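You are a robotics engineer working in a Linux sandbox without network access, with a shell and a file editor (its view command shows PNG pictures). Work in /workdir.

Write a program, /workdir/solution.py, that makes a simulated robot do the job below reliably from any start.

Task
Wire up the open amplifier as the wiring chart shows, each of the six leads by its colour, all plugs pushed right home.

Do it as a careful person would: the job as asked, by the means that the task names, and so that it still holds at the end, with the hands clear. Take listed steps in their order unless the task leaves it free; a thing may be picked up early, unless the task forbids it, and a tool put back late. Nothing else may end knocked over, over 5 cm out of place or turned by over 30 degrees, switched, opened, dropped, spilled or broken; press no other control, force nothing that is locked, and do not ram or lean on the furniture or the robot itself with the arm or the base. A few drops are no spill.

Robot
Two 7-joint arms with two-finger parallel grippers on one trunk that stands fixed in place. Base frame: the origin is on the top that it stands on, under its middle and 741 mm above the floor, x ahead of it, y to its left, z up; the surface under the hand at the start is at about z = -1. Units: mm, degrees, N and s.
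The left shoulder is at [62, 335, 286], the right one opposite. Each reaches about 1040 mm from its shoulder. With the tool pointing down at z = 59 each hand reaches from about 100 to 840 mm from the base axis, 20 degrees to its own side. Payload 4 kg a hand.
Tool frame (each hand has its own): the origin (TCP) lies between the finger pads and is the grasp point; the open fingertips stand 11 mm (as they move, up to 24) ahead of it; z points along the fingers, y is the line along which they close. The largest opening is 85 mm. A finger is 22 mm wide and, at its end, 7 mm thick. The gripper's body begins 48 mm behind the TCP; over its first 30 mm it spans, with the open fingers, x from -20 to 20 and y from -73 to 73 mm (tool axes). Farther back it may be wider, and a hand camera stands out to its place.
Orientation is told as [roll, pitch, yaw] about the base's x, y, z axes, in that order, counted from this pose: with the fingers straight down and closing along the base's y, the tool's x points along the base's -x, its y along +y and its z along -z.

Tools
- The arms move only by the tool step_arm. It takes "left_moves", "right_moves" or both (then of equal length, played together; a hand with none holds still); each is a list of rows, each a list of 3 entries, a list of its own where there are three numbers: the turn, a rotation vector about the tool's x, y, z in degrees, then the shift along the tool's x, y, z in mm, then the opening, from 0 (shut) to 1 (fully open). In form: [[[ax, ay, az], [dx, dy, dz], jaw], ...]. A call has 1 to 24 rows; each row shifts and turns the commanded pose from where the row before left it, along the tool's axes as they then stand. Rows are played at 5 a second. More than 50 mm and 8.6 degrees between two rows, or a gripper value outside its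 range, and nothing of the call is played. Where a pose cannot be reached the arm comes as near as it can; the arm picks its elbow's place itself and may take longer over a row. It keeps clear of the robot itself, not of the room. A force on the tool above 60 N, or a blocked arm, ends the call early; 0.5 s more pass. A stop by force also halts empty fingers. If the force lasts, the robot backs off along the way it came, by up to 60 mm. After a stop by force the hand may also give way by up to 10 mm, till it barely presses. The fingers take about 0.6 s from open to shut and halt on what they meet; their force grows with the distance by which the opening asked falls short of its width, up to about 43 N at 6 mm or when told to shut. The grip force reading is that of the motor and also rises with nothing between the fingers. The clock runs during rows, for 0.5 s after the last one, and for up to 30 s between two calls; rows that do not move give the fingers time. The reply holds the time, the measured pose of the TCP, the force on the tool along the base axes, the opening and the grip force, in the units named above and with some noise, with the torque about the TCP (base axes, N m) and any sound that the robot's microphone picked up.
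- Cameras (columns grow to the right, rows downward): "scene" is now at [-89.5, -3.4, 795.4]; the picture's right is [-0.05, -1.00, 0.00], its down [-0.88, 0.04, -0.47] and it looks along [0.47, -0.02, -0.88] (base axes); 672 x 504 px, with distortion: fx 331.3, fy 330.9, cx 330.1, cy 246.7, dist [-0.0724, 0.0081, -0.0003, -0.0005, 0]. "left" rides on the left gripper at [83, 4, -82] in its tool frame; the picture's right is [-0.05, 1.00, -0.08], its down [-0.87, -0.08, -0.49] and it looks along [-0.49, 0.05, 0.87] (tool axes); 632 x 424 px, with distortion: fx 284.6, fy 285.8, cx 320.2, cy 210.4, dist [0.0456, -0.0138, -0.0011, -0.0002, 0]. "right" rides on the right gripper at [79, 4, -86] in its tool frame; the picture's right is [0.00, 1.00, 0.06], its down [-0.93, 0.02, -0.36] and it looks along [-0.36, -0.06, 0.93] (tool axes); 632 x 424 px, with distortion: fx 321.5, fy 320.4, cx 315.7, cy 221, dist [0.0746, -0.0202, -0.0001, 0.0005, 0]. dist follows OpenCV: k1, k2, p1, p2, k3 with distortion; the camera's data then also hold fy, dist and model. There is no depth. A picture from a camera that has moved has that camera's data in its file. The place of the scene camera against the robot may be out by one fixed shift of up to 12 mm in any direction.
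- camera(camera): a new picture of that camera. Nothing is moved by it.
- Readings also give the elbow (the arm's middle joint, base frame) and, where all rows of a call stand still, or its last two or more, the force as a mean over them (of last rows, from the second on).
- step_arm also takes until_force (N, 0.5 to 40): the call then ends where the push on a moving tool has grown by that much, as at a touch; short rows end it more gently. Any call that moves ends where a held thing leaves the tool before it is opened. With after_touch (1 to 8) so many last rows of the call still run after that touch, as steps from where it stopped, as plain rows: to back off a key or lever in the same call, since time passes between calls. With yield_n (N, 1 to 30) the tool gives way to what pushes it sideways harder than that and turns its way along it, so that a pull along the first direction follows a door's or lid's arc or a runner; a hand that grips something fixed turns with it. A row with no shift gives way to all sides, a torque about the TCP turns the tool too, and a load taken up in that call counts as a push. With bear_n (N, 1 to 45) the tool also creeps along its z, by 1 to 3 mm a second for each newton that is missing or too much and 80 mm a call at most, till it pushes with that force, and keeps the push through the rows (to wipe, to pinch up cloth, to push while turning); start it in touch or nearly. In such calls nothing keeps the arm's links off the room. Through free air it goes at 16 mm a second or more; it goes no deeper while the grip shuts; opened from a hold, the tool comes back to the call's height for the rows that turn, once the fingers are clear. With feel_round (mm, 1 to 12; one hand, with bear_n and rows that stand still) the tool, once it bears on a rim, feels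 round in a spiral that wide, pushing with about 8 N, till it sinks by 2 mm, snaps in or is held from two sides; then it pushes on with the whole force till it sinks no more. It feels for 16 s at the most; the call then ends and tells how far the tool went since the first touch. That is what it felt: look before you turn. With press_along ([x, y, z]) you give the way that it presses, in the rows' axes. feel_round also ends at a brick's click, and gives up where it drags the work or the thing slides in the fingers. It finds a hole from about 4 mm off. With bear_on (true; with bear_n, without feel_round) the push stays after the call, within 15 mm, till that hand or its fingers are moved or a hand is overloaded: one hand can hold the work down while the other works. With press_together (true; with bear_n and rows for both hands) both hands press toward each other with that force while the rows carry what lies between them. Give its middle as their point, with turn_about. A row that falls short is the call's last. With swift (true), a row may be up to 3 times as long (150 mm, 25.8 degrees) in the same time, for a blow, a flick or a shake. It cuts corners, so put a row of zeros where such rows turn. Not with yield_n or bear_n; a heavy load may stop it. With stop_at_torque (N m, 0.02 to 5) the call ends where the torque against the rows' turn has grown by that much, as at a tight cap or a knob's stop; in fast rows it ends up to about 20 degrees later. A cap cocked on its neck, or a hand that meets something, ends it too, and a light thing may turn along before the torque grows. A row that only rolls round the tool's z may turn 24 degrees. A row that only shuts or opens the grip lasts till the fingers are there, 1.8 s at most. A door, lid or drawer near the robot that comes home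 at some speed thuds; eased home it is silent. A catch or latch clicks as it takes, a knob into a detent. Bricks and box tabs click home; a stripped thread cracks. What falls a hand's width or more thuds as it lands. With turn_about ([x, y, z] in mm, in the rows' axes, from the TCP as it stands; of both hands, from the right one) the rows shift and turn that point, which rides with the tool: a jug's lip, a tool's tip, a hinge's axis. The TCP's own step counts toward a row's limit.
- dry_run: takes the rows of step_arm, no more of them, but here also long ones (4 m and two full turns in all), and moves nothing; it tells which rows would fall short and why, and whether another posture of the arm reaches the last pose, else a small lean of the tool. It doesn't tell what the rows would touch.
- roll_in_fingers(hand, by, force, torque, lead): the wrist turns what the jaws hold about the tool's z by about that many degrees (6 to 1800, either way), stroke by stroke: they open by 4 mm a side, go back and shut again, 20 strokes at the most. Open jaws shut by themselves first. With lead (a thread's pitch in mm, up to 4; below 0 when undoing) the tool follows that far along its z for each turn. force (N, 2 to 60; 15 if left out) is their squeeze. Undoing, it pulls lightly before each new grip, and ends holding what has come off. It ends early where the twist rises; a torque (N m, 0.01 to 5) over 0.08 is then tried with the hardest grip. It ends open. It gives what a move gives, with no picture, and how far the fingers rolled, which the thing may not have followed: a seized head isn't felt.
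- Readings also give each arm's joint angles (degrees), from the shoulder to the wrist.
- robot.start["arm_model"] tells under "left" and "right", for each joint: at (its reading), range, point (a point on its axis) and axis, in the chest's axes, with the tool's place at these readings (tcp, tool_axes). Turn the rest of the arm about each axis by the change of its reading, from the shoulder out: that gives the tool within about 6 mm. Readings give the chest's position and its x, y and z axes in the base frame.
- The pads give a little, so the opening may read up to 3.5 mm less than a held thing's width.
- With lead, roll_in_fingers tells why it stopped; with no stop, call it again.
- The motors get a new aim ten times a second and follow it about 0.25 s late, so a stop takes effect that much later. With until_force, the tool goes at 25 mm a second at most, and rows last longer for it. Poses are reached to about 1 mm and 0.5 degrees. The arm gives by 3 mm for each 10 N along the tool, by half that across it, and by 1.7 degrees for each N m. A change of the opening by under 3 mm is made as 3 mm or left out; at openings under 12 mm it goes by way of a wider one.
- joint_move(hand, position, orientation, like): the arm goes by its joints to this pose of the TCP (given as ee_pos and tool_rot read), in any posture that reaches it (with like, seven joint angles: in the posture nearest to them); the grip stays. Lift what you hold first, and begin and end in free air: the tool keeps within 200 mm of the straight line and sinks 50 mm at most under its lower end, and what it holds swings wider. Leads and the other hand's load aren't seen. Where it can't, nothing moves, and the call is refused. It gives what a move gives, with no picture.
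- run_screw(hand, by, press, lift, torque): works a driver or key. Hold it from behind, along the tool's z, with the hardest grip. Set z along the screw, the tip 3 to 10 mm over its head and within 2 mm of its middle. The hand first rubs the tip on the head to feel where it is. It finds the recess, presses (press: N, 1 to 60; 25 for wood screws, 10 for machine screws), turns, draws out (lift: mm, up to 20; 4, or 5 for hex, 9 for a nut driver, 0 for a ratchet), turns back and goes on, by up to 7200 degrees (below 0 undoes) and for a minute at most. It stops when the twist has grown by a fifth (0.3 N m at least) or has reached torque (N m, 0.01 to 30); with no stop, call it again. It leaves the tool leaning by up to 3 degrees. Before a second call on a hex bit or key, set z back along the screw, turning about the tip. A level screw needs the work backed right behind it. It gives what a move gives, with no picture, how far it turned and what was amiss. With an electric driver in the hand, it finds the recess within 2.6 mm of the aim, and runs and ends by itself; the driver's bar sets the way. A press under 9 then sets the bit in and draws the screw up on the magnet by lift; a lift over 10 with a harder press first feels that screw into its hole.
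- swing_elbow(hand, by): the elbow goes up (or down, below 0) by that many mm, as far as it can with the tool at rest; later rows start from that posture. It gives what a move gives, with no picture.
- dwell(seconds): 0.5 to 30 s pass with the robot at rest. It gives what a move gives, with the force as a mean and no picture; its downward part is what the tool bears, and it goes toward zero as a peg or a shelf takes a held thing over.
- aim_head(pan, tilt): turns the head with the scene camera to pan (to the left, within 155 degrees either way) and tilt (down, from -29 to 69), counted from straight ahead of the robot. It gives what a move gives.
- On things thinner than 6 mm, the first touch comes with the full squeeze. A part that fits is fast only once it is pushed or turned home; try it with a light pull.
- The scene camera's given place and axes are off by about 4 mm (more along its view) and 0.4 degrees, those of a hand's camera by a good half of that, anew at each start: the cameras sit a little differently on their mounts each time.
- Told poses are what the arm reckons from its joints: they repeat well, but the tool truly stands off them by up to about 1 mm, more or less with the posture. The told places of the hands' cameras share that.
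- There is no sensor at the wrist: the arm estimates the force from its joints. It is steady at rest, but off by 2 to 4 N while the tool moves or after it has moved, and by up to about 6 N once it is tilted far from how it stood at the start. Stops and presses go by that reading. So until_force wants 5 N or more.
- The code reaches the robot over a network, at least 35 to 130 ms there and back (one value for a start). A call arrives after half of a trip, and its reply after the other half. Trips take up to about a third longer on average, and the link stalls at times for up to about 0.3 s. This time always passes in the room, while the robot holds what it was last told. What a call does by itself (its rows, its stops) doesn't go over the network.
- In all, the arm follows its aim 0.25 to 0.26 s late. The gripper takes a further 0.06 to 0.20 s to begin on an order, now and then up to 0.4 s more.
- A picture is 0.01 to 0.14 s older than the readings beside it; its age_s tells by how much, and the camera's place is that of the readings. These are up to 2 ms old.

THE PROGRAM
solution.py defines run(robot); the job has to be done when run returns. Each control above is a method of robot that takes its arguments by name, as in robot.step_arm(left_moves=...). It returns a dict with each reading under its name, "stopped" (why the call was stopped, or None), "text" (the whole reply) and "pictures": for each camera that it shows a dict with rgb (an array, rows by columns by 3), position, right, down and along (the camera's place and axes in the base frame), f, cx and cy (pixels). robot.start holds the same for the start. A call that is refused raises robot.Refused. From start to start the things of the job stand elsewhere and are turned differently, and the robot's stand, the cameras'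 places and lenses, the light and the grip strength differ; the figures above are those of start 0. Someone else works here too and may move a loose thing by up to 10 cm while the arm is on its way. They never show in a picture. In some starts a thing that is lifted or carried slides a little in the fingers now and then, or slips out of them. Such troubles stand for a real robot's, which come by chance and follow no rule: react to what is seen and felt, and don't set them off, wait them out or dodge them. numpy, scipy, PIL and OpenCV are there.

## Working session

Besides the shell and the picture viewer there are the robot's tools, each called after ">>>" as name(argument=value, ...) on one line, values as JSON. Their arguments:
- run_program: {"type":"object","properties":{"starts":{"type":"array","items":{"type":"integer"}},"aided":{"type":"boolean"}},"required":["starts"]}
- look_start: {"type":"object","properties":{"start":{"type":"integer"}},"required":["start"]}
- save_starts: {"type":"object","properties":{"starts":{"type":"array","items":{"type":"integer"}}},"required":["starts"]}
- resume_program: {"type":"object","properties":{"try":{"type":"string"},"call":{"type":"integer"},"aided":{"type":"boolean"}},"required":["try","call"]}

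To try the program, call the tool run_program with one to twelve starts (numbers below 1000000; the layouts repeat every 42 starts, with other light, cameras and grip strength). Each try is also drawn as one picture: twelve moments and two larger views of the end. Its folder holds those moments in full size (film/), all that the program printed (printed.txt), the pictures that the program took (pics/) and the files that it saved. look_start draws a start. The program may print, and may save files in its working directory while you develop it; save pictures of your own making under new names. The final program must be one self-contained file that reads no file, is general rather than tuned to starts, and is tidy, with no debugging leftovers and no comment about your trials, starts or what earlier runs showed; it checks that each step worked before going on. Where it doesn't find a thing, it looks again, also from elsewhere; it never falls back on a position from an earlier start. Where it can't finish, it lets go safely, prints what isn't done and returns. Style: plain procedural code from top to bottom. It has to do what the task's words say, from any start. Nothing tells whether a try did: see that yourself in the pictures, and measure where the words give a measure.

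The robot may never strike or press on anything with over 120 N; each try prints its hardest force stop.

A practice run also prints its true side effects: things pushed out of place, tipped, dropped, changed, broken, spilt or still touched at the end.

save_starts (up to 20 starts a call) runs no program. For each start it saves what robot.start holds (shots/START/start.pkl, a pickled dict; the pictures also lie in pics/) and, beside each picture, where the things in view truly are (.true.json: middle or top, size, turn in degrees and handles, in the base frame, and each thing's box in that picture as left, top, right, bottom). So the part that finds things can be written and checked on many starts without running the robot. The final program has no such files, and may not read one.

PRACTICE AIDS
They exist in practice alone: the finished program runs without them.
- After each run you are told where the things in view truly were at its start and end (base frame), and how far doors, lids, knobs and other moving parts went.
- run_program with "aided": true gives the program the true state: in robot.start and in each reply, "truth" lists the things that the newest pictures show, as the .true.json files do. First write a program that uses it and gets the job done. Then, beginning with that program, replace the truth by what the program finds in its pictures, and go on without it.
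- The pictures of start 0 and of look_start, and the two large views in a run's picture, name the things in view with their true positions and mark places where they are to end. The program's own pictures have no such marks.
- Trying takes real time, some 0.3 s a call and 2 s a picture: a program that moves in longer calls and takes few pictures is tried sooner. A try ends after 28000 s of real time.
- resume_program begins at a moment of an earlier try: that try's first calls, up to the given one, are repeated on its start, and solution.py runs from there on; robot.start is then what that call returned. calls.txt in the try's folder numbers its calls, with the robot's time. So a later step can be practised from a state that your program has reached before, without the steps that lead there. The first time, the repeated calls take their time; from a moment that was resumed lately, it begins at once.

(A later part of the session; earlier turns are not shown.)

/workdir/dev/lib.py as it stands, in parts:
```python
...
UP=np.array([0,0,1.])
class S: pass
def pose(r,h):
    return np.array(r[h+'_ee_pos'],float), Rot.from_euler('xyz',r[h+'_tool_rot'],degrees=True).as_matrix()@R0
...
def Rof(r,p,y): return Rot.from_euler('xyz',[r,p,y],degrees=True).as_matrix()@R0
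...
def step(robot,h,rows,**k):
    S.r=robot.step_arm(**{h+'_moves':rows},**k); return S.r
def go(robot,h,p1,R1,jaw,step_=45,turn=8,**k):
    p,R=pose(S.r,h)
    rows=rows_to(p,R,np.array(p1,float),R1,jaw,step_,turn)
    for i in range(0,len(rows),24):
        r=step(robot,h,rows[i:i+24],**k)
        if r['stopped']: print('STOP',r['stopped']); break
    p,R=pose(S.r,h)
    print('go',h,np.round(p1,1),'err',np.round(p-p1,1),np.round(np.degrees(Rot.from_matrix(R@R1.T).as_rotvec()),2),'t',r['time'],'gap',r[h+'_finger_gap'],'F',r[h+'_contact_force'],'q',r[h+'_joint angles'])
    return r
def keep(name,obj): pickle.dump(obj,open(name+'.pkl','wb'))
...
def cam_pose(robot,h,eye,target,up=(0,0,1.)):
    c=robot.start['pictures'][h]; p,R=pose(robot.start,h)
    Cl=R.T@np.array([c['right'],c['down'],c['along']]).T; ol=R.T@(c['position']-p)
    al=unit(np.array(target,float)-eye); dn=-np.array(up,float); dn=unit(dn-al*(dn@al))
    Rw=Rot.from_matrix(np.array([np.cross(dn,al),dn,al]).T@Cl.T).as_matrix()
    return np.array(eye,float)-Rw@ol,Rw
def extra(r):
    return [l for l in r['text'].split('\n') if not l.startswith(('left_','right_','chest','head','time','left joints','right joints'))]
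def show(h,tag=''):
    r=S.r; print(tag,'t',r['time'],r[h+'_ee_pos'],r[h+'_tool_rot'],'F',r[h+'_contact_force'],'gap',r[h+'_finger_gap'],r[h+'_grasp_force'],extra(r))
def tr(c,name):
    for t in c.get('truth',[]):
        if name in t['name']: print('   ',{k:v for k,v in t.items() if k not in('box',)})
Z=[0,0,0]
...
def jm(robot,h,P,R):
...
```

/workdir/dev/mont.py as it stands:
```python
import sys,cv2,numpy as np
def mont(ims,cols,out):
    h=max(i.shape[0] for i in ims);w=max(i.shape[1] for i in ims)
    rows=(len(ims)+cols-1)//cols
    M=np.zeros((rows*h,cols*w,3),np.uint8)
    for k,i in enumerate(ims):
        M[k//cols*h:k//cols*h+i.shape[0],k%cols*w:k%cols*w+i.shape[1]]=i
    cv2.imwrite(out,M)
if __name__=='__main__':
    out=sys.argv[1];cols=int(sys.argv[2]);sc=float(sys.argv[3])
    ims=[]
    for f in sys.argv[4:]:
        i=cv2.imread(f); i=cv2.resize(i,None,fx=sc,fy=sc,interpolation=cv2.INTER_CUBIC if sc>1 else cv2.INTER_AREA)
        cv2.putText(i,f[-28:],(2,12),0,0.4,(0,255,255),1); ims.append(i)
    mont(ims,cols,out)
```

>>> run_program(starts=[0], aided=true)

```text
start 0: the program ran to its end; ended at 47 s after 34 calls; force stops 0; side effects: wa green b is still touched; picture: runs/005_start0/film.png
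truly, at the start (base frame, mm): yellow lead middle [219.0, 217.0, 2.0]; yellow plug middle [190.0, 173.0, 5.0], turned 163.0 degrees; yellow plug middle [180.0, 138.0, 5.0], turned -49.0 degrees; red lead middle [103.0, -96.0, 1.0]; red plug middle [110.0, -8.0, 5.0], turned 142.0 degrees; red plug middle [99.0, -64.0, 5.0], turned -132.0 degrees; white lead middle [355.0, 295.0, 2.0]; white plug middle [391.0, 230.0, 5.0], turned 87.0 degrees; white plug middle [429.0, 251.0, 5.0], turned -138.0 degrees; green lead middle [308.0, -272.0, 2.0]; green plug middle [271.0, -236.0, 5.0], turned -37.0 degrees; green plug middle [341.0, -173.0, 5.0], turned 20.0 degrees; blue lead middle [500.0, 327.0, 2.0]; blue plug middle [449.0, 311.0, 5.0], turned -180.0 degrees; blue plug middle [476.0, 232.0, 5.0], turned 138.0 degrees; purple lead middle [379.0, -297.0, 2.0]
truly, at the end (base frame, mm): yellow lead middle [219.0, 217.0, 2.0]; yellow plug middle [190.0, 173.0, 5.0], turned 163.0 degrees; yellow plug middle [180.0, 138.0, 5.0], turned -49.0 degrees; white lead middle [355.0, 295.0, 2.0]; white plug middle [391.0, 230.0, 5.0], turned 87.0 degrees; white plug middle [429.0, 251.0, 5.0], turned -138.0 degrees; green lead middle [258.0, -50.0, 54.0]; green plug middle [232.0, 9.0, 5.0], turned -20.0 degrees; green plug middle [279.0, -3.0, 53.0], turned -7.0 degrees; blue lead middle [500.0, 327.0, 2.0]; blue plug middle [449.0, 311.0, 5.0], turned -180.0 degrees; blue plug middle [476.0, 232.0, 5.0], turned 138.0 degrees; purple lead middle [379.0, -297.0, 2.0]; purple plug middle [426.0, -268.0, 5.0], turned 146.0 degrees; open amplifier middle [352.0, 39.0, 31.0], turned -95.0 degrees; orange tray middle [575.0, 589.0, 12.0], turned -60.0 degrees
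8, -2.5] gap 13.1 42.6 []
    {'name': 'green plug', 'centre': [221.0, -3.0, 14.0], 'size': [13.0, 13.0, 47.0], 'yaw': 51.0, 'tilt': 52, 'foot_top_z': [-6.0, 34.0]}
    {'name': 'green plug', 'centre': [229.0, 16.0, 152.0], 'size': [13.0, 13.0, 47.0], 'yaw': -6.0, 'tilt': 1, 'foot_top_z': [128.0, 176.0]}
go right [259.8  -2.5  98.5] err [ 0.3 -0.5  0.4] [ 0.   0.  -0.2] t 30.9 gap 13.1 F [-1.9, 0.8, -1.7] q [92.8, 33.7, 4.2, 128.9, 69.1, 40.9, 27.3]
 t 30.9 [260.1, -3.0, 98.9] [0.0, -40.0, -0.2] F [-1.9, 0.8, -1.7] gap 13.1 42.7 []
go right [259.8  -2.5  90.5] err [-0.4  0.5  0.1] [-0.  -0.1 -0.2] t 32.1 gap 13.1 F [-1.9, 1.5, -1.5] q [93.2, 35.1, 4.5, 128.9, 70.4, 40.3, 25.3]
 t 32.1 [259.4, -2.0, 90.6] [0.0, -40.1, -0.2] F [-1.9, 1.5, -1.5] gap 13.1 43.3 []
    {'name': 'green plug', 'centre': [232.0, 10.0, 6.0], 'size': [13.0, 13.0, 47.0], 'yaw': -21.0, 'tilt': 85, 'foot_top_z': [-5.0, 17.0]}
    {'name': 'green plug', 'centre': [278.0, -3.0, 70.0], 'size': [13.0, 13.0, 47.0], 'yaw': -7.0, 'tilt': 1, 'foot_top_z': [46.0, 93.0]}
45.00577235221863
STOP stopped in row 16 (right hand): the force on the tool changed by as much as was asked; the commanded pose now lies on the row's line, as far along as the tool got
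go right [259.8  -2.5  70.5] err [-0.   0.4  9.4] [-0.   0.2  0.2] t 36.1 gap 13.1 F [-0.5, -0.4, -2.0] q [93.9, 36.8, 5.9, 129.5, 72.8, 38.3, 22.7]
touch t 36.1 [259.8, -2.1, 79.9] [0.0, -39.8, 0.2] F [-0.5, -0.4, -2.0] gap 13.1 42.8 ["stopped in row 16 (right hand): the force on the tool changed by as much as was asked; the commanded pose now lies on the row's line, as far along as the tool got"]
    {'name': 'green plug', 'centre': [232.0, 9.0, 6.0], 'size': [13.0, 13.0, 47.0], 'yaw': -20.0, 'tilt': 89, 'foot_top_z': [-4.0, 15.0]}
    {'name': 'green plug', 'centre': [279.0, -3.0, 58.0], 'size': [13.0, 13.0, 47.0], 'yaw': -7.0, 'tilt': 1, 'foot_top_z': [35.0, 82.0]}
feel t 46.6 [259.0, -2.8, 68.4] [0.0, -49.1, 0.8] F [-0.2, 0.1, -0.2] gap 13.1 43.2 ['the right tool went since the first touch: [-0.8, -0.7, -11.1]', 'heard: snap', 'stopped in row 3 (right hand): it sank and bears again, or is held from two sides; the commanded pose is now the measured one']
    {'name': 'green plug', 'centre': [232.0, 9.0, 5.0], 'size': [13.0, 13.0, 47.0], 'yaw': -20.0, 'tilt': 90, 'foot_top_z': [-4.0, 15.0]}
    {'name': 'green plug', 'centre': [279.0, -3.0, 53.0], 'size': [13.0, 13.0, 47.0], 'yaw': -7.0, 'tilt': 0, 'foot_top_z': [30.0, 77.0]}
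71.05436420440674
```

```bash
cd /workdir; sed "s/'name': 'green plug', //; s/'size.*47.0\], //" runs/005_start0/printed.txt | cut -c1-260 | head -34; cat runs/005_start0/calls.txt | tail -5; P=runs/005_start0/pics; ls $P/*.png | tr '\n' ' '; python3 dev/mont.py dev/m.png 3 1 $(ls $P/*.png | tail -n +4)
```

```text
REFUSED it found no way there; nothing moved [  -6.   81.    8.  114.  -61.  103. -166.]
jm right [ 347.7 -191.3  123.7] err [ 0.1 -0.2 -0.2] t 3.7 real 1.8 [-24.  40. -16. 119. -39.  57. 152.] [-24.8, 40.0, -16.5, 119.5, -38.5, 56.6, 151.2] []
go right [ 347.7 -191.3   38.7] err [-0.9  0.3  0.3] [0.24 0.22 0.05] t 5.2 gap 25.5 F [0.3, -0.1, 1.7] q [-25.3, 53.6, -17.2, 119.0, -39.6, 46.0, 158.8]
STOP stopped in row 11 (right hand): the force on the tool changed by as much as was asked; the commanded pose now lies on the row's line, as far along as the tool got
go right [ 347.7 -191.3   17.7] err [1.  0.3 4.5] [0.  0.  0.1] t 8.3 gap 25.5 F [-1.0, -0.7, 2.2] q [-27.5, 56.8, -20.2, 118.4, -37.0, 42.5, 157.3]
touch t 8.3 [348.7, -191.0, 22.2] [0.0, 50.0, -69.9] F [-1.0, -0.7, 2.2] gap 25.5 0.1 ["stopped in row 11 (right hand): the force on the tool changed by as much as was asked; the commanded pose now lies on the row's line, as far along as the tool got"]
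go right [ 348.7 -191.    23.2] err [-0.3 -0.2  0.2] [ 0.02 -0.06  0.12] t 9.2 gap 25.5 F [-1.5, -0.5, 1.7] q [-27.5, 56.6, -20.3, 118.4, -37.0, 42.5, 157.2]
 t 9.2 [348.4, -191.2, 23.4] [0.1, 50.0, -69.8] F [-1.5, -0.5, 1.7] gap 25.5 0.1 []
shut t 10.4 [348.3, -191.2, 23.4] [0.1, 50.0, -69.8] F [-1.5, -0.4, 1.9] gap 13.1 43.0 []
    {'centre': [271.0, -236.0, 5.0], 'yaw': -32.0, 'tilt': 90, 'foot_top_z': [-2.0, 13.0]}
    {'centre': [341.0, -172.0, 5.0], 'yaw': -160.0, 'tilt': 90, 'foot_top_z': [-2.0, 13.0]}
go right [ 347.7 -191.3  143.7] err [-0.5  1.2  0.1] [-0.07 -0.09  0.12] t 11.7 gap 13.1 F [-0.6, -0.7, -0.1] q [-28.1, 38.0, -21.4, 118.9, -35.8, 57.7, 146.4]
lift t 11.7 [347.2, -190.1, 143.8] [0.1, 49.9, -69.8] F [-0.6, -0.7, -0.1] gap 13.1 42.9 []
    {'centre': [270.0, -232.0, 5.0], 'yaw': 11.0, 'tilt': 90, 'foot_top_z': [-4.0, 15.0]}
    {'centre': [340.0, -171.0, 125.0], 'yaw': -160.0, 'tilt': 90, 'foot_top_z': [118.0, 133.0]}
jm right [219.8 -32.5 333.5] err [-0.1  0.5 -0.4] t 18.4 real 10.6 [ 97.   2.  -0. 113.  41.  75.  68.] [94.7, 2.5, -2.7, 113.2, 41.4, 75.2, 67.5] []
    {'centre': [256.0, -60.0, 133.0], 'yaw': 58.0, 'tilt': 21, 'foot_top_z': [108.0, 158.0]}
    {'centre': [238.0, -33.0, 312.0], 'yaw': -6.0, 'tilt': 2, 'foot_top_z': [288.0, 336.0]}
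    {'centre': [255.0, -58.0, 132.0], 'yaw': 58.0, 'tilt': 21, 'foot_top_z': [107.0, 157.0]}
    {'centre': [238.0, -33.0, 312.0], 'yaw': -6.0, 'tilt': 2, 'foot_top_z': [288.0, 336.0]}
    {'centre': [255.0, -58.0, 132.0], 'yaw': 58.0, 'tilt': 21, 'foot_top_z': [107.0, 157.0]}
    {'centre': [238.0, -33.0, 312.0], 'yaw': -6.0, 'tilt': 1, 'foot_top_z': [288.0, 336.0]}
go right [169.8  37.5 293.5] err [-0.6 -0.5  0.1] [ 0.  -0.1  0.2] t 26.0 gap 13.1 F [-1.3, -0.4, -2.0] q [98.8, 15.1, -6.1, 106.0, 41.7, 75.6, 58.5]
 t 26.0 [169.2, 37.0, 293.6] [0.0, -40.1, 0.2] F [-1.3, -0.4, -2.0] gap 13.1 42.4 []
    {'centre': [224.0, -16.0, 96.0], 'yaw': 61.0, 'tilt': 12, 'foot_top_z': [72.0, 121.0]}
    {'centre': [188.0, 36.0, 272.0], 'yaw': -6.0, 'tilt': 1, 'foot_top_z': [248.0, 296.0]}
go right [209.8  17.5 173.5] err [ 0.4 -1.1 -0.2] [ 0.  -0.1  0.2] t 28.7 gap 13.1 F [-2.2, 0.8, -2.5] q [96.6, 24.2, -1.7, 121.5, 52.3, 54.9, 43.0]
 t 28.7 [210.2, 16.4, 173.3] [0.0, -40.1, 0.2] F [-2.2, 0.8, -2.5] gap 13.1 42.6 []
    {'centre': [221.0, -3.0, 14.0], 'yaw': 51.0, 'tilt': 52, 'foot_top_z': [-6.0, 34.0]}
    {'centre': [229.0, 16.0, 152.0], 'yaw': -6.0, 'tilt': 1, 'foot_top_z': [128.0, 176.0]}
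go right [259.8  -2.5  98.5] err [ 0.3 -0.5  0.4] [ 0.   0.  -0.2] t 30.9 gap 13.1 F [-1.9, 0.8, -1.7] q [92.8, 33.7, 4.2, 128.9, 69.1, 40.9, 27.3]
 t 30.9 [260.1, -3.0, 98.9] [0.0, -40.0, -0.2] F [-1.9, 0.8, -1.7] gap 13.1 42.7 []
go right [259.8  -2.5  90.5] err [-0.4  0.5  0.1] [-0.  -0.1 -0.2] t 32.1 gap 13.1 F [-1.9, 1.5, -1.5] q [93.2, 35.1, 4.5, 128.9, 70.4, 40.3, 25.3]
 t 32.1 [259.4, -2.0, 90.6] [0.0, -40.1, -0.2] F [-1.9, 1.5, -1.5] gap 13.1 43.3 []
29 36.2 s camera
30 36.4 s camera
31 46.6 s step_arm
32 46.7 s camera
33 46.8 s camera
runs/005_start0/pics/000_left.png runs/005_start0/pics/000_right.png runs/005_start0/pics/000_scene.png runs/005_start0/pics/005_right.png runs/005_start0/pics/006_scene.png runs/005_start0/pics/010_right.png runs/005_start0/pics/013_right.png runs/005_start0/pics/016_left.png runs/005_start0/pics/018_left.png runs/005_start0/pics/020_left.png runs/005_start0/pics/023_scene.png runs/005_start0/pics/024_right.png runs/005_start0/pics/026_left.png runs/005_start0/pics/028_left.png runs/005_start0/pics/032_left.png runs/005_start0/pics/033_right.png runs/005_start0/pics/036_left.png runs/005_start0/pics/037_right.png runs/005_start0/pics/040_left.png runs/005_start0/pics/041_right.png 
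```

View /workdir/dev/m.png

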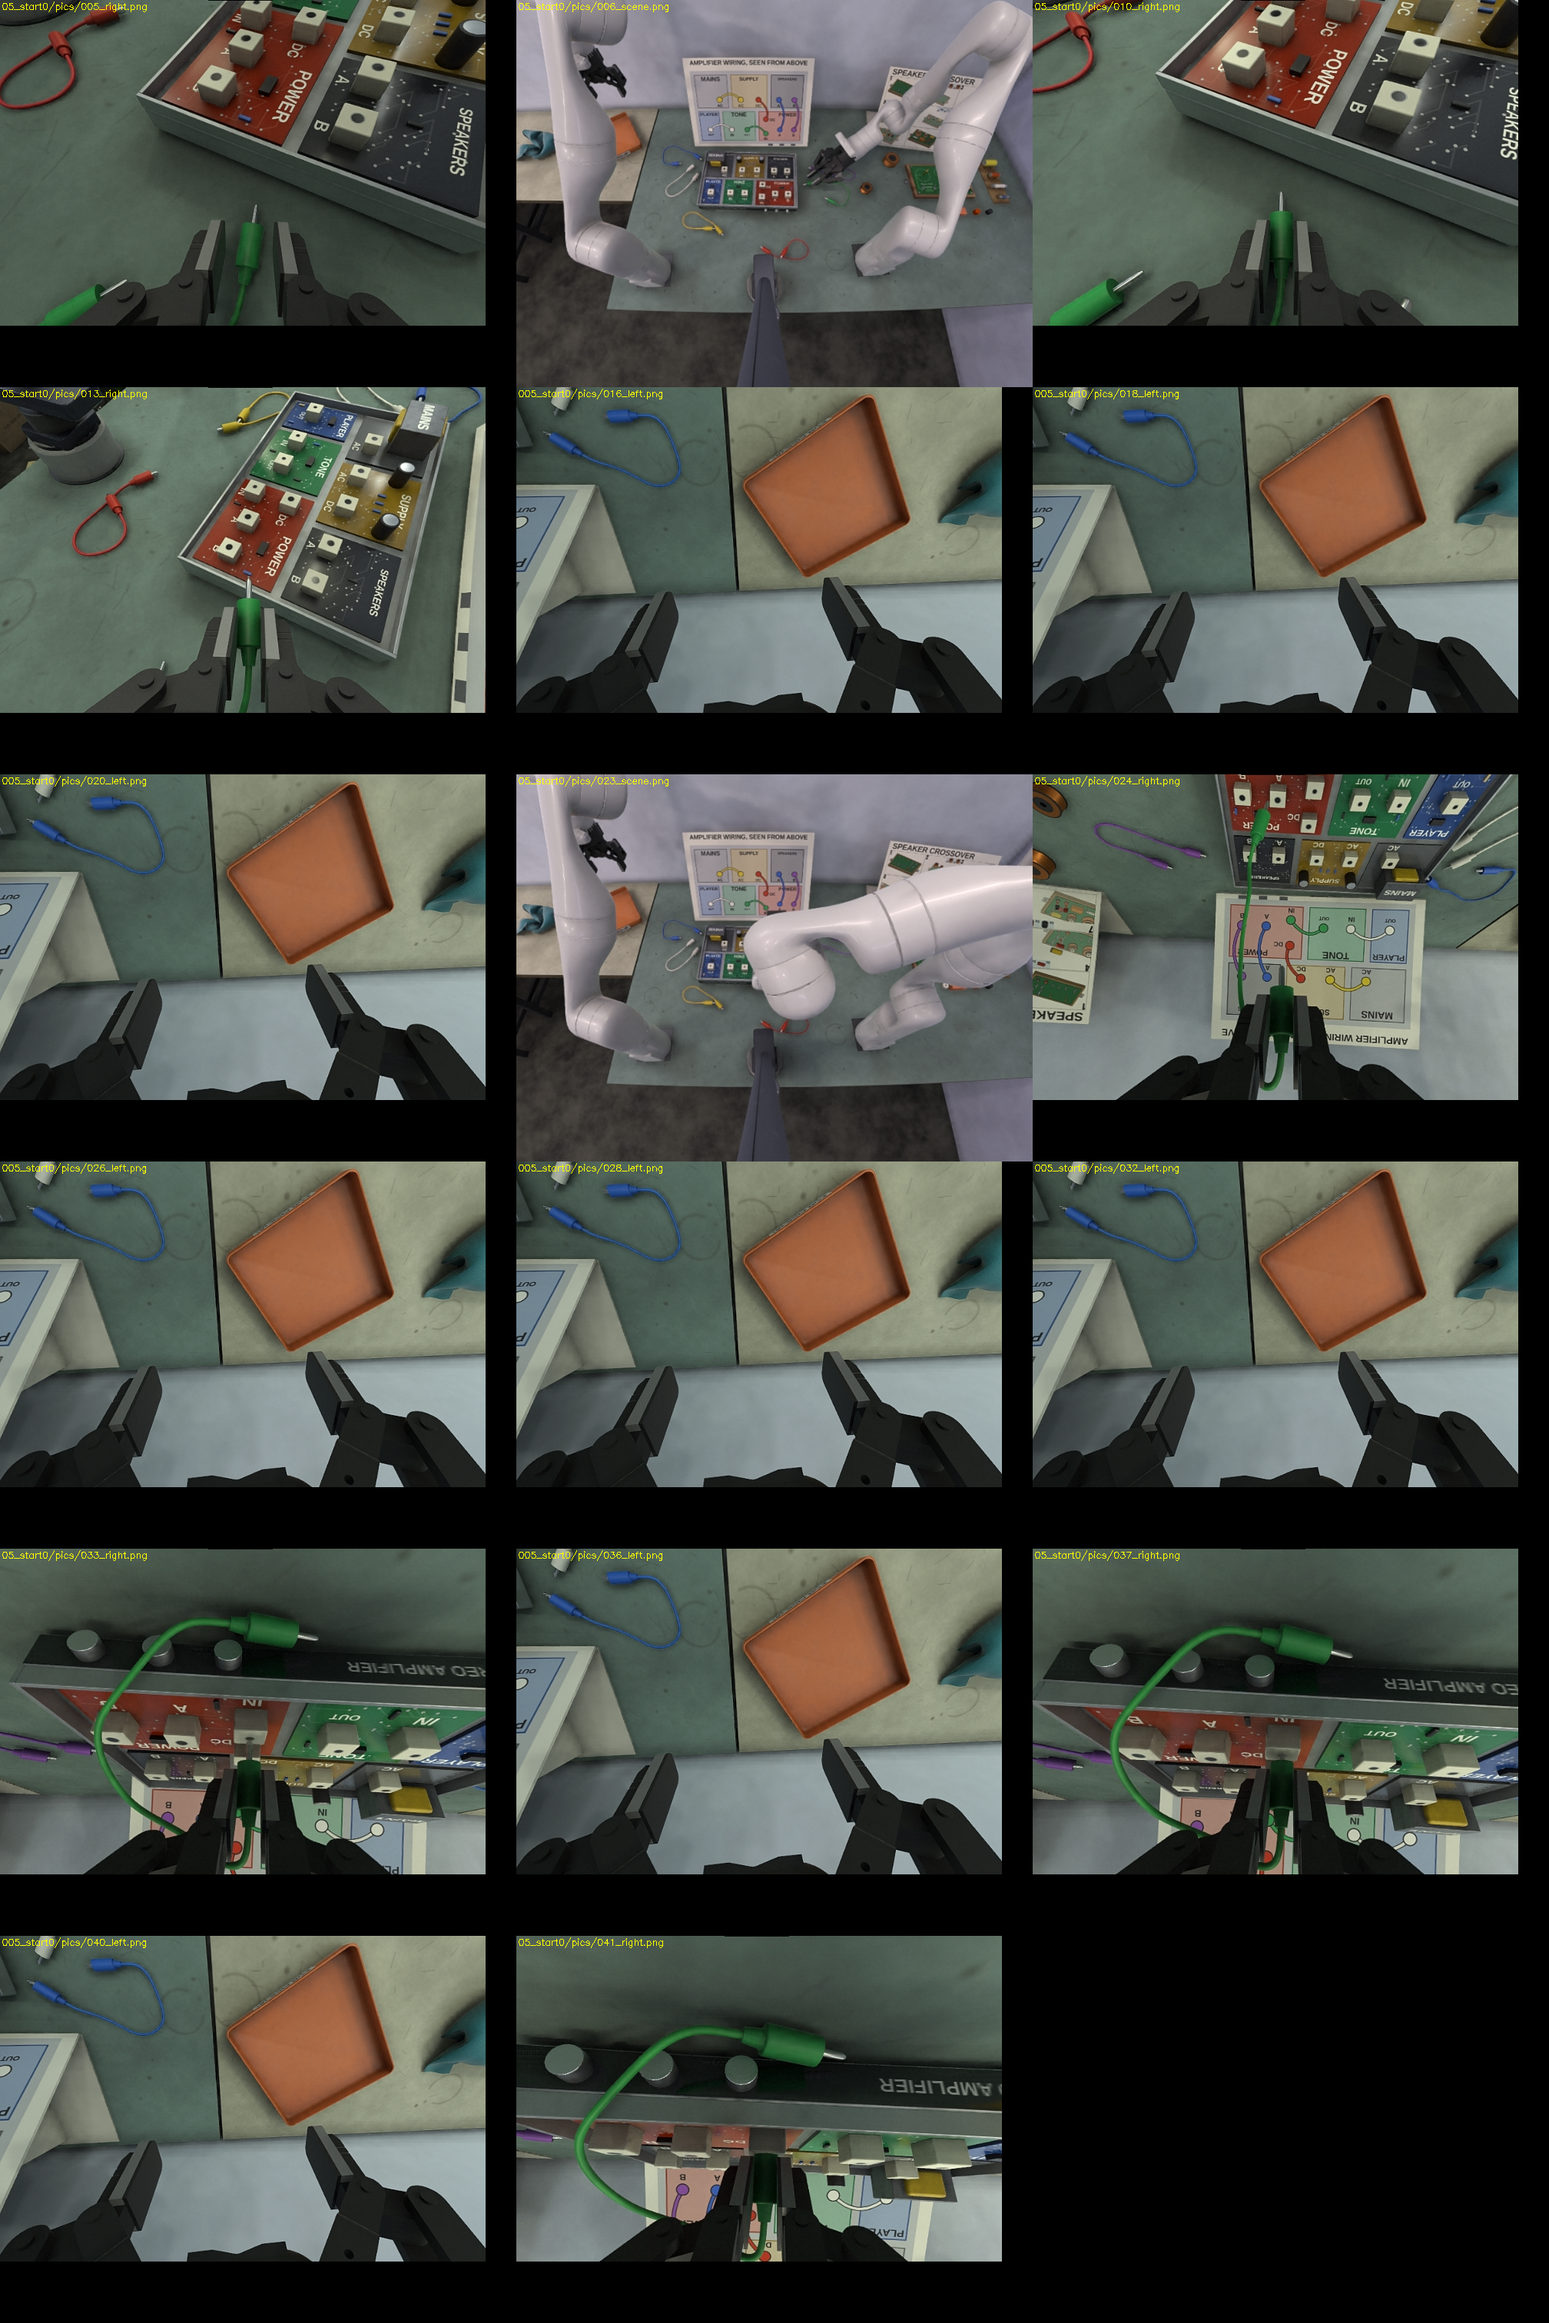

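```bash
cd /workdir; python3 - <<'E'
s=open('dev/base.py').read()
s=s.replace("""print('   ',{k:v for k,v in t.items() if k not in('box',)})""","""print('   ',t['name'],t['centre'],t.get('yaw'),t.get('tilt'),t.get('corners',''))""")
s=s.replace("    print('go',h","    if getattr(S,'v',0): print('go',h")
open('dev/base.py','w').write(s)
E
cat dev/base.py dev/kin.py > dev/lib.py
cat > dev/e3.py <<'E'
def run(robot):
    S.start=S.r=robot.start; t0=time.time(); h='right'
    print(list(robot.start.keys()))
    S.r=robot.dwell(seconds=0.5); show(h)
    P,R=pose(S.r,h)
    for i in range(10):
        step(robot,h,[[Z,(R.T@-UP*1.5).tolist(),0]]); show(h,'push')
        if 'snap' in S.r['text']: break
    tr(robot.camera(camera=h),'green p')
    step(robot,h,[[Z,(R.T@-UP*1.5).tolist(),0]]); show(h,'push')
    step(robot,h,[[Z,(R.T@-UP*1.5).tolist(),0]]); show(h,'push')
    tr(robot.camera(camera=h),'green p')
    step(robot,h,[[Z,(R.T@UP*3).tolist(),0]]); show(h,'ease')
    step(robot,h,[[Z,Z,0.28]]); show(h,'open')
    P,R=pose(S.r,h)
    go(robot,h,P-30*R[:,2],R,0.28,step_=10); show(h)
    go(robot,h,P-30*R[:,2]+[0,0,100],R,0.28,step_=20); show(h)
    tr(robot.camera(camera=h),'green')
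    go(robot,h,[330,-20,170],Rof(0,0,0),1); show(h)
    tr(robot.camera(camera=h),'green')
    robot.camera(camera='scene')
    print(time.time()-t0)
E
cat dev/lib.py dev/e3.py > solution.py
```

```text
(no output)
```

>>> resume_program(try="005_start0", call=30, aided=true)

```text
start 0: the program ran to its end; ended at 51 s after 19 calls; force stops 0; side effects: none; picture: runs/006_start0/film.png
truly, at the start (base frame, mm): yellow lead middle [219.0, 217.0, 2.0]; yellow plug middle [190.0, 173.0, 5.0], turned 163.0 degrees; yellow plug middle [180.0, 138.0, 5.0], turned -49.0 degrees; red lead middle [103.0, -96.0, 1.0]; red plug middle [110.0, -8.0, 5.0], turned 142.0 degrees; red plug middle [99.0, -64.0, 5.0], turned -132.0 degrees; white lead middle [355.0, 295.0, 2.0]; white plug middle [391.0, 230.0, 5.0], turned 87.0 degrees; white plug middle [429.0, 251.0, 5.0], turned -138.0 degrees; green lead middle [308.0, -272.0, 2.0]; green plug middle [271.0, -236.0, 5.0], turned -37.0 degrees; green plug middle [341.0, -173.0, 5.0], turned 20.0 degrees; blue lead middle [500.0, 327.0, 2.0]; blue plug middle [449.0, 311.0, 5.0], turned -180.0 degrees; blue plug middle [476.0, 232.0, 5.0], turned 138.0 degrees; purple lead middle [379.0, -297.0, 2.0]
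truly, at the end (base frame, mm): yellow lead middle [219.0, 217.0, 2.0]; yellow plug middle [190.0, 173.0, 5.0], turned 163.0 degrees; yellow plug middle [180.0, 138.0, 5.0], turned -49.0 degrees; red lead middle [103.0, -96.0, 1.0]; red plug middle [110.0, -8.0, 5.0], turned 142.0 degrees; red plug middle [99.0, -64.0, 5.0], turned -132.0 degrees; white lead middle [355.0, 295.0, 2.0]; white plug middle [391.0, 230.0, 5.0], turned 87.0 degrees; white plug middle [429.0, 251.0, 5.0], turned -138.0 degrees; green lead middle [259.0, -49.0, 54.0]; green plug middle [233.0, 10.0, 5.0], turned -21.0 degrees; green plug middle [279.0, -3.0, 53.0], turned -6.0 degrees; blue lead middle [500.0, 327.0, 2.0]; blue plug middle [449.0, 311.0, 5.0], turned -180.0 degrees; blue plug middle [476.0, 232.0, 5.0], turned 138.0 degrees; purple lead middle [379.0, -297.0, 2.0]
['stopped', 'text', 'time', 'left_ee_pos', 'left_tool_rot', 'left_contact_force', 'left_ft_torque', 'left_finger_gap', 'left_grasp_force', 'left_joint angles', 'left_elbow', 'right_ee_pos', 'right_tool_rot', 'right_contact_force', 'right_ft_torque', 'right_finger_gap', 'right_grasp_force', 'right_joint angles', 'right_elbow', 'chest position', 'chest axes', 'head pan, tilt', 'taken', 'truth', 'pictures', 'arm_model']
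 t 37.0 [259.6, -2.1, 80.3] [-0.1, -40.1, 0.2] F [-0.5, 0.6, -2.2] gap 13.1 43.5 []
push t 37.8 [259.6, -2.1, 80.3] [-0.1, -40.1, 0.1] F [1.5, 0.6, 1.5] gap 13.1 42.8 []
push t 38.6 [259.5, -2.1, 80.1] [0.0, -40.2, 0.0] F [1.2, 0.5, 3.7] gap 13.1 42.8 []
push t 39.5 [259.6, -2.2, 79.0] [0.0, -40.3, 0.0] F [1.1, 0.2, 6.3] gap 13.1 43.1 []
push t 40.3 [259.7, -2.2, 78.3] [0.0, -40.4, 0.0] F [0.7, 0.0, 7.4] gap 13.1 42.9 []
push t 41.1 [259.5, -2.2, 76.5] [0.0, -40.3, -0.1] F [0.3, 0.3, 7.0] gap 13.1 43.1 []
push t 41.9 [259.6, -2.2, 75.5] [0.1, -40.3, -0.1] F [0.7, 0.0, 6.8] gap 13.1 43.2 ['heard: snap']
    green plug [233.0, 10.0, 5.0] -21.0 90 
    green plug [278.0, -3.0, 55.0] -6.0 1 
push t 42.9 [259.7, -2.1, 74.2] [0.0, -40.4, -0.1] F [0.3, 0.2, 8.7] gap 13.1 43.0 []
push t 43.7 [259.6, -2.1, 74.2] [0.1, -40.4, -0.1] F [-0.2, -0.2, 11.7] gap 13.1 42.8 []
    green plug [233.0, 10.0, 5.0] -21.0 90 
    green plug [279.0, -3.0, 53.0] -6.0 1 
ease t 44.6 [259.7, -2.1, 74.2] [0.0, -40.3, 0.0] F [0.5, 0.5, 6.5] gap 13.1 43.0 []
open t 46.1 [259.6, -2.1, 74.0] [0.0, -40.4, 0.0] F [-1.2, 1.1, -1.1] gap 23.9 0.0 []
 t 47.3 [238.8, -2.3, 94.9] [0.1, -39.9, 0.1] F [-1.0, 0.8, -3.5] gap 23.9 0.1 []
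 t 49.1 [240.7, -2.0, 196.8] [0.2, -40.2, 0.0] F [-2.0, 0.8, -3.2] gap 23.9 0.1 []
    green lead [259.0, -49.0, 54.0] None None [[225.0, -11.0, 5.0], [245.0, -81.0, 45.0], [284.0, -71.0, 74.0], [279.0, -3.0, 84.0]]
    green plug [233.0, 10.0, 5.0] -21.0 90 
    green plug [279.0, -3.0, 53.0] -6.0 1 
 t 51.1 [330.4, -19.1, 170.6] [0.0, -0.2, 0.0] F [-0.7, 0.5, 0.4] gap 85.1 0.2 []
    green lead [259.0, -49.0, 54.0] None None [[225.0, -11.0, 5.0], [245.0, -81.0, 45.0], [284.0, -71.0, 74.0], [279.0, -3.0, 84.0]]
    green plug [233.0, 10.0, 5.0] -21.0 90 
    green plug [279.0, -3.0, 53.0] -6.0 1 
18.468427181243896
```

```bash
cd /workdir; P=runs/006_start0/pics;  python3 dev/mont.py dev/m.png 2 1 $(ls $P/*.png | tail -n 4)
```

```text
(no output)
```

View /workdir/dev/m.png

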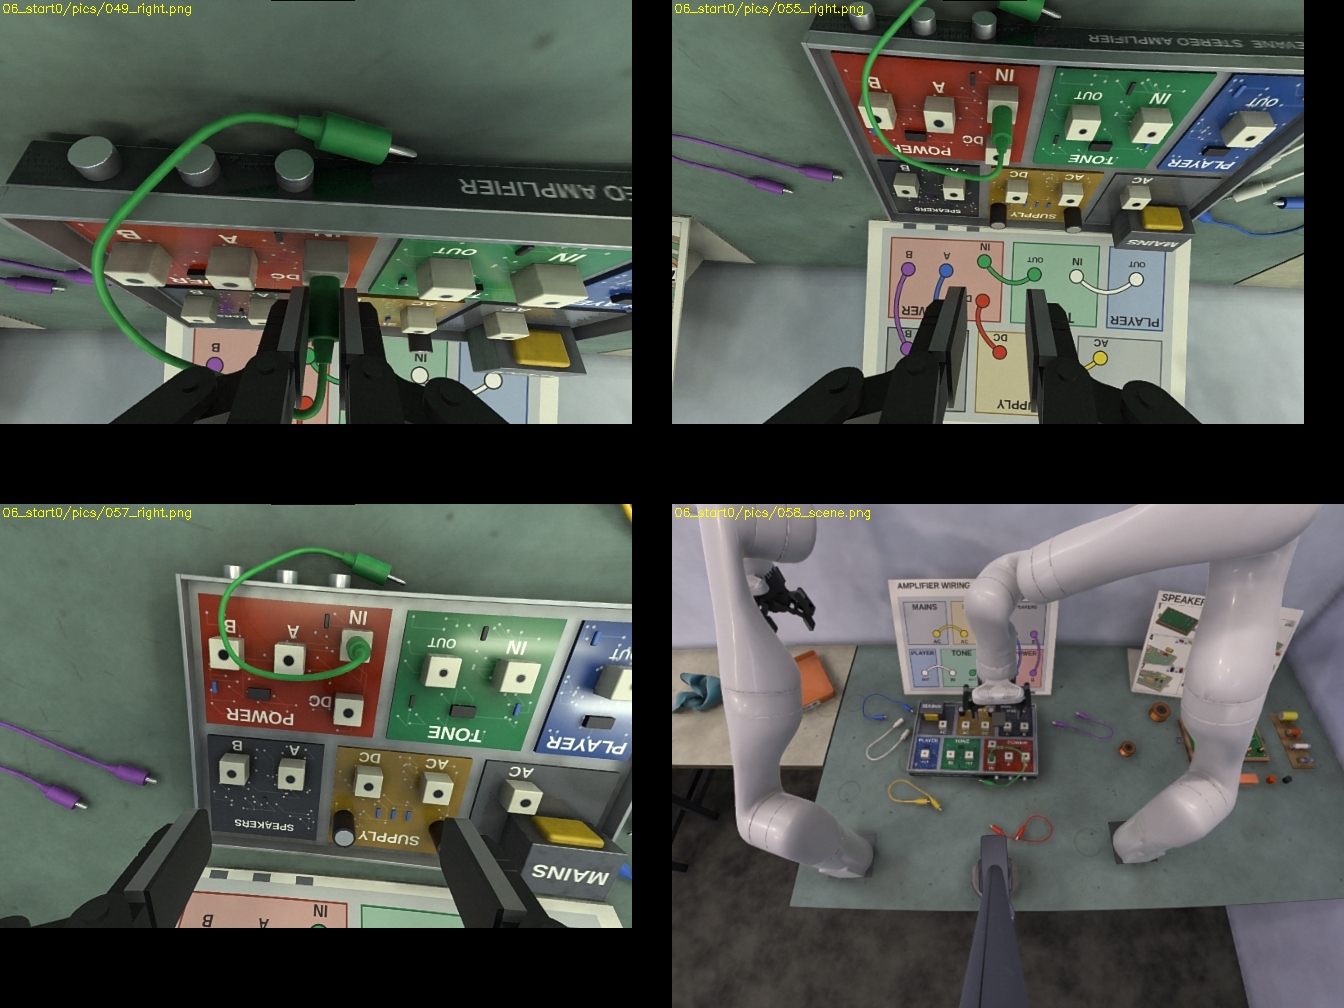

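```bash
cd /workdir; cat > dev/e4.py <<'E'
def run(robot):
    S.start=S.r=robot.start; t0=time.time(); h='right'
    S.r=robot.dwell(seconds=0.5)
    P,R=pose(S.r,h)
    def mv(d,n=1,**k): step(robot,h,[[Z,(R.T@np.array(d,float)/n).tolist(),0]]*n,**k)
    def sh(t):
        r=S.r;print(t,r['time'],r[h+'_ee_pos'],r[h+'_tool_rot'],r[h+'_contact_force'],r[h+'_finger_gap'],[e[:50] for e in extra(r)])
    mv([0,0,-16],4,until_force=22); sh('push')
    print({k:v for k,v in S.r.items() if not k.startswith(('left','right','chest','truth','text'))})
    tr(robot.camera(camera=h),'green p')
    for i in range(7):
        mv([0,0,4]); sh('pull')
    tr(robot.camera(camera=h),'green p')
    d=robot.dry_run(right_moves=[[Z,(R.T@[0,0,100]).tolist(),0],[[0,0,200],Z,0],[Z,(R.T@[-200,0,0]).tolist(),0]]); print({k:v for k,v in d.items() if k!='truth'})
    t=time.time();d=robot.dry_run(right_moves=[[Z,(R.T@[0,0,100]).tolist(),0],[Z,(R.T@[-200,0,0]).tolist(),0]]); print(time.time()-t,{k:v for k,v in d.items() if k!='truth'})
    t=time.time();d=robot.dry_run(right_moves=[[Z,(R.T@[0,0,100]).tolist(),0],[[0,40,0],[0,100,0],0]]); print(time.time()-t,{k:v for k,v in d.items() if k!='truth'})
    for off in [(1.5,0),(2.5,0),(3.5,0),(-2.5,0),(-4,0),(0,2),(0,3)]:
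        q,_=pose(S.r,h)
        mv(np.array([259.3+off[0],-2.2+off[1],91])-q); sh(f'above {off}')
        mv([0,0,-13],4,until_force=8); sh('   down')
        mv([0,0,14]); 
    tr(robot.camera(camera=h),'green p')
    print(time.time()-t0)
E
cat dev/lib.py dev/e4.py > solution.py
```

```text
(no output)
```

>>> resume_program(try="005_start0", call=30, aided=true)

```text
start 0: the program ran to its end; ended at 66 s after 36 calls; force stops 0; side effects: wa green b is still touched; picture: runs/007_start0/film.png
truly, at the start (base frame, mm): yellow lead middle [219.0, 217.0, 2.0]; yellow plug middle [190.0, 173.0, 5.0], turned 163.0 degrees; yellow plug middle [180.0, 138.0, 5.0], turned -49.0 degrees; red lead middle [103.0, -96.0, 1.0]; red plug middle [110.0, -8.0, 5.0], turned 142.0 degrees; red plug middle [99.0, -64.0, 5.0], turned -132.0 degrees; white lead middle [355.0, 295.0, 2.0]; white plug middle [391.0, 230.0, 5.0], turned 87.0 degrees; white plug middle [429.0, 251.0, 5.0], turned -138.0 degrees; green lead middle [308.0, -272.0, 2.0]; green plug middle [271.0, -236.0, 5.0], turned -37.0 degrees; green plug middle [341.0, -173.0, 5.0], turned 20.0 degrees; blue lead middle [500.0, 327.0, 2.0]; blue plug middle [449.0, 311.0, 5.0], turned -180.0 degrees; blue plug middle [476.0, 232.0, 5.0], turned 138.0 degrees; purple lead middle [379.0, -297.0, 2.0]
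truly, at the end (base frame, mm): yellow lead middle [219.0, 217.0, 2.0]; yellow plug middle [190.0, 173.0, 5.0], turned 163.0 degrees; yellow plug middle [180.0, 138.0, 5.0], turned -49.0 degrees; red lead middle [103.0, -96.0, 1.0]; red plug middle [99.0, -64.0, 5.0], turned -132.0 degrees; white lead middle [355.0, 295.0, 2.0]; white plug middle [391.0, 230.0, 5.0], turned 87.0 degrees; white plug middle [429.0, 251.0, 5.0], turned -138.0 degrees; green lead middle [261.0, -44.0, 66.0]; green plug middle [233.0, 10.0, 6.0], turned -22.0 degrees; green plug middle [277.0, 0.0, 81.0], turned -6.0 degrees; blue lead middle [500.0, 327.0, 2.0]; blue plug middle [449.0, 311.0, 5.0], turned -180.0 degrees; blue plug middle [476.0, 232.0, 5.0], turned 138.0 degrees; purple lead middle [379.0, -297.0, 2.0]; purple plug middle [401.0, -198.0, 5.0], turned 160.0 degrees
]
pull 43.7 [259.1, -1.9, 98.4] [0.1, -39.7, 0.2] [-1.5, 1.3, -3.2] 13.1 []
pull 44.6 [259.1, -2.1, 102.4] [0.1, -39.7, 0.1] [-2.2, -0.3, -2.6] 13.1 []
    green plug [232.0, 10.0, 5.0] -21.0 90 
    green plug [278.0, -3.0, 81.0] -6.0 1 
{'stopped': None, 'text': 'every row is in reach', 'every row is in reach': '', 'pictures': {}}
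0.24541020393371582 {'stopped': None, 'text': "right hand would fall short: row 2 (row 2: the arm would meet the robot's body; short by 119.0 mm and 0.0 degrees; no clear posture reaches the last pose from here; it does with the tool turned by [-23.0, 0.0, -19.0] degrees about the base axes)", 'right hand would fall short': "row 2 (row 2: the arm would meet the robot's body; short by 119.0 mm and 0.0 degrees; no clear posture reaches the last pose from here; it does with the tool turned by [-23.0, 0.0, -19.0] degrees about the base axes)", 'pictures': {}}
0.14227962493896484 {'stopped': None, 'text': 'every row is in reach', 'every row is in reach': '', 'pictures': {}}
above (1.5, 0) 46.0 [260.8, -2.5, 90.7] [0.0, -39.8, 0.3] [-1.7, 0.6, -1.3] 13.1 []
   down 47.4 [260.4, -2.3, 79.8] [0.1, -39.9, 0.1] [-2.5, -0.3, 2.5] 13.1 []
above (2.5, 0) 49.1 [262.0, -1.5, 91.5] [0.0, -39.8, 0.2] [-1.9, 0.0, -2.7] 13.1 []
   down 50.5 [261.2, -2.1, 79.9] [-0.2, -39.9, 0.2] [-3.1, -1.0, 3.6] 13.1 []
above (3.5, 0) 52.1 [262.8, -1.4, 91.0] [0.0, -39.8, 0.2] [-1.5, 1.6, -2.4] 13.1 []
   down 53.4 [262.8, -1.4, 88.0] [0.1, -39.7, 0.1] [-1.1, 0.7, -1.7] 13.1 ['stopped in row 3 (right hand): the force on the to']
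above (-2.5, 0) 55.1 [257.6, -2.3, 90.6] [0.0, -39.8, 0.2] [-1.3, 0.1, -2.4] 13.1 []
   down 56.3 [257.5, -2.8, 88.4] [0.0, -39.8, 0.2] [-2.0, 0.9, -0.9] 13.1 ['stopped in row 3 (right hand): the force on the to']
above (-4, 0) 58.0 [254.3, -2.1, 90.5] [0.0, -39.8, 0.2] [-1.7, 0.8, -1.0] 13.1 []
   down 59.3 [254.8, -1.8, 88.2] [0.0, -39.7, 0.2] [-1.3, 0.6, -0.9] 13.1 ['stopped in row 3 (right hand): the force on the to']
above (0, 2) 60.9 [258.6, -1.1, 90.6] [0.0, -39.8, 0.2] [-1.2, 0.2, -1.0] 13.1 []
   down 62.2 [258.4, -0.0, 88.1] [0.2, -39.9, 0.0] [-1.9, -0.2, -1.1] 13.1 ['stopped in row 3 (right hand): the force on the to']
above (0, 3) 63.8 [259.6, 1.2, 90.2] [0.2, -39.9, 0.0] [-1.4, 1.1, -1.2] 13.1 []
   down 65.1 [259.4, 0.6, 88.1] [0.1, -39.9, 0.0] [-1.8, 1.1, -0.5] 13.1 ['stopped in row 3 (right hand): the force on the to']
    green plug [233.0, 10.0, 6.0] -22.0 88 
    green plug [277.0, 0.0, 81.0] -6.0 5 
49.50056004524231
```

```bash
cd /workdir; head -c 5200 runs/007_start0/printed.txt
```

```text
push 38.7 [259.9, -2.7, 74.1] [0.2, -40.3, -0.3] [-0.6, 0.2, -0.1] 13.1 ['heard: snap', 'stopped in row 4 (right hand): the force on the to']
{'stopped': "stopped in row 4 (right hand): the force on the tool changed by as much as was asked; the commanded pose now lies on the row's line, as far along as the tool got", 'time': 38.7, 'head pan, tilt': [-2.7, 61.9], 'heard': 'snap', 'stopped in row 4 (right hand)': "the force on the tool changed by as much as was asked; the commanded pose now lies on the row's line, as far along as the tool got", 'pictures': {}}
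    green plug [233.0, 10.0, 5.0] -21.0 90 
    green plug [279.0, -3.0, 53.0] -6.0 0 
pull 39.7 [260.2, -2.6, 74.6] [-0.3, -39.6, 0.3] [1.3, 0.7, -10.7] 13.1 []
pull 40.5 [260.3, -2.3, 80.0] [-0.2, -39.7, 0.2] [0.4, -1.4, -6.4] 13.1 []
pull 41.3 [259.3, -2.1, 86.1] [0.0, -39.8, 0.2] [0.1, -0.6, -4.0] 13.1 ['heard: pop']
pull 42.1 [259.1, -1.8, 90.8] [0.1, -39.7, 0.2] [-1.9, 1.3, -2.4] 13.1 []
pull 42.9 [259.2, -2.5, 94.0] [0.0, -39.8, 0.1] [-1.9, 1.1, -1.7] 13.1 []
pull 43.7 [259.1, -1.9, 98.4] [0.1, -39.7, 0.2] [-1.5, 1.3, -3.2] 13.1 []
pull 44.6 [259.1, -2.1, 102.4] [0.1, -39.7, 0.1] [-2.2, -0.3, -2.6] 13.1 []
    green plug [232.0, 10.0, 5.0] -21.0 90 
    green plug [278.0, -3.0, 81.0] -6.0 1 
{'stopped': None, 'text': 'every row is in reach', 'every row is in reach': '', 'pictures': {}}
0.24541020393371582 {'stopped': None, 'text': "right hand would fall short: row 2 (row 2: the arm would meet the robot's body; short by 119.0 mm and 0.0 degrees; no clear posture reaches the last pose from here; it does with the tool turned by [-23.0, 0.0, -19.0] degrees about the base axes)", 'right hand would fall short': "row 2 (row 2: the arm would meet the robot's body; short by 119.0 mm and 0.0 degrees; no clear posture reaches the last pose from here; it does with the tool turned by [-23.0, 0.0, -19.0] degrees about the base axes)", 'pictures': {}}
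0.14227962493896484 {'stopped': None, 'text': 'every row is in reach', 'every row is in reach': '', 'pictures': {}}
above (1.5, 0) 46.0 [260.8, -2.5, 90.7] [0.0, -39.8, 0.3] [-1.7, 0.6, -1.3] 13.1 []
   down 47.4 [260.4, -2.3, 79.8] [0.1, -39.9, 0.1] [-2.5, -0.3, 2.5] 13.1 []
above (2.5, 0) 49.1 [262.0, -1.5, 91.5] [0.0, -39.8, 0.2] [-1.9, 0.0, -2.7] 13.1 []
   down 50.5 [261.2, -2.1, 79.9] [-0.2, -39.9, 0.2] [-3.1, -1.0, 3.6] 13.1 []
above (3.5, 0) 52.1 [262.8, -1.4, 91.0] [0.0, -39.8, 0.2] [-1.5, 1.6, -2.4] 13.1 []
   down 53.4 [262.8, -1.4, 88.0] [0.1, -39.7, 0.1] [-1.1, 0.7, -1.7] 13.1 ['stopped in row 3 (right hand): the force on the to']
above (-2.5, 0) 55.1 [257.6, -2.3, 90.6] [0.0, -39.8, 0.2] [-1.3, 0.1, -2.4] 13.1 []
   down 56.3 [257.5, -2.8, 88.4] [0.0, -39.8, 0.2] [-2.0, 0.9, -0.9] 13.1 ['stopped in row 3 (right hand): the force on the to']
above (-4, 0) 58.0 [254.3, -2.1, 90.5] [0.0, -39.8, 0.2] [-1.7, 0.8, -1.0] 13.1 []
   down 59.3 [254.8, -1.8, 88.2] [0.0, -39.7, 0.2] [-1.3, 0.6, -0.9] 13.1 ['stopped in row 3 (right hand): the force on the to']
above (0, 2) 60.9 [258.6, -1.1, 90.6] [0.0, -39.8, 0.2] [-1.2, 0.2, -1.0] 13.1 []
   down 62.2 [258.4, -0.0, 88.1] [0.2, -39.9, 0.0] [-1.9, -0.2, -1.1] 13.1 ['stopped in row 3 (right hand): the force on the to']
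above (0, 3) 63.8 [259.6, 1.2, 90.2] [0.2, -39.9, 0.0] [-1.4, 1.1, -1.2] 13.1 []
   down 65.1 [259.4, 0.6, 88.1] [0.1, -39.9, 0.0] [-1.8, 1.1, -0.5] 13.1 ['stopped in row 3 (right hand): the force on the to']
    green plug [233.0, 10.0, 6.0] -22.0 88 
    green plug [277.0, 0.0, 81.0] -6.0 5 
49.50056004524231
```

```bash
cd /workdir; cat > dev/e5.py <<'E'
def run(robot):
    S.start=S.r=robot.start
    jm(robot,'left',[300,420,430],Rof(0,0,0))
    jm(robot,'right',[380,-130,250],Rof(0,0,0))
    step(robot,'right',[[Z,Z,0.16]]); keep('r0',S.r)
    jm(robot,'left',*cam_pose(robot,'left',[360,170,350],[360,-130,350]))
    robot.camera(camera='left')
    jm(robot,'right',[380,-130,250],Rof(0,0,90)); keep('r1',S.r)
    robot.camera(camera='left')
    step(robot,'right',[[Z,Z,0.33]]);robot.camera(camera='left')
    jm(robot,'left',*cam_pose(robot,'left',[250,160,420],[-30,0,150]))
    robot.camera(camera='left')
    robot.aim_head(pan=-60,tilt=45);robot.camera(camera='scene')
    robot.aim_head(pan=70,tilt=45);robot.camera(camera='scene')
E
cat dev/lib.py dev/e5.py > solution.py
```

```text
(no output)
```

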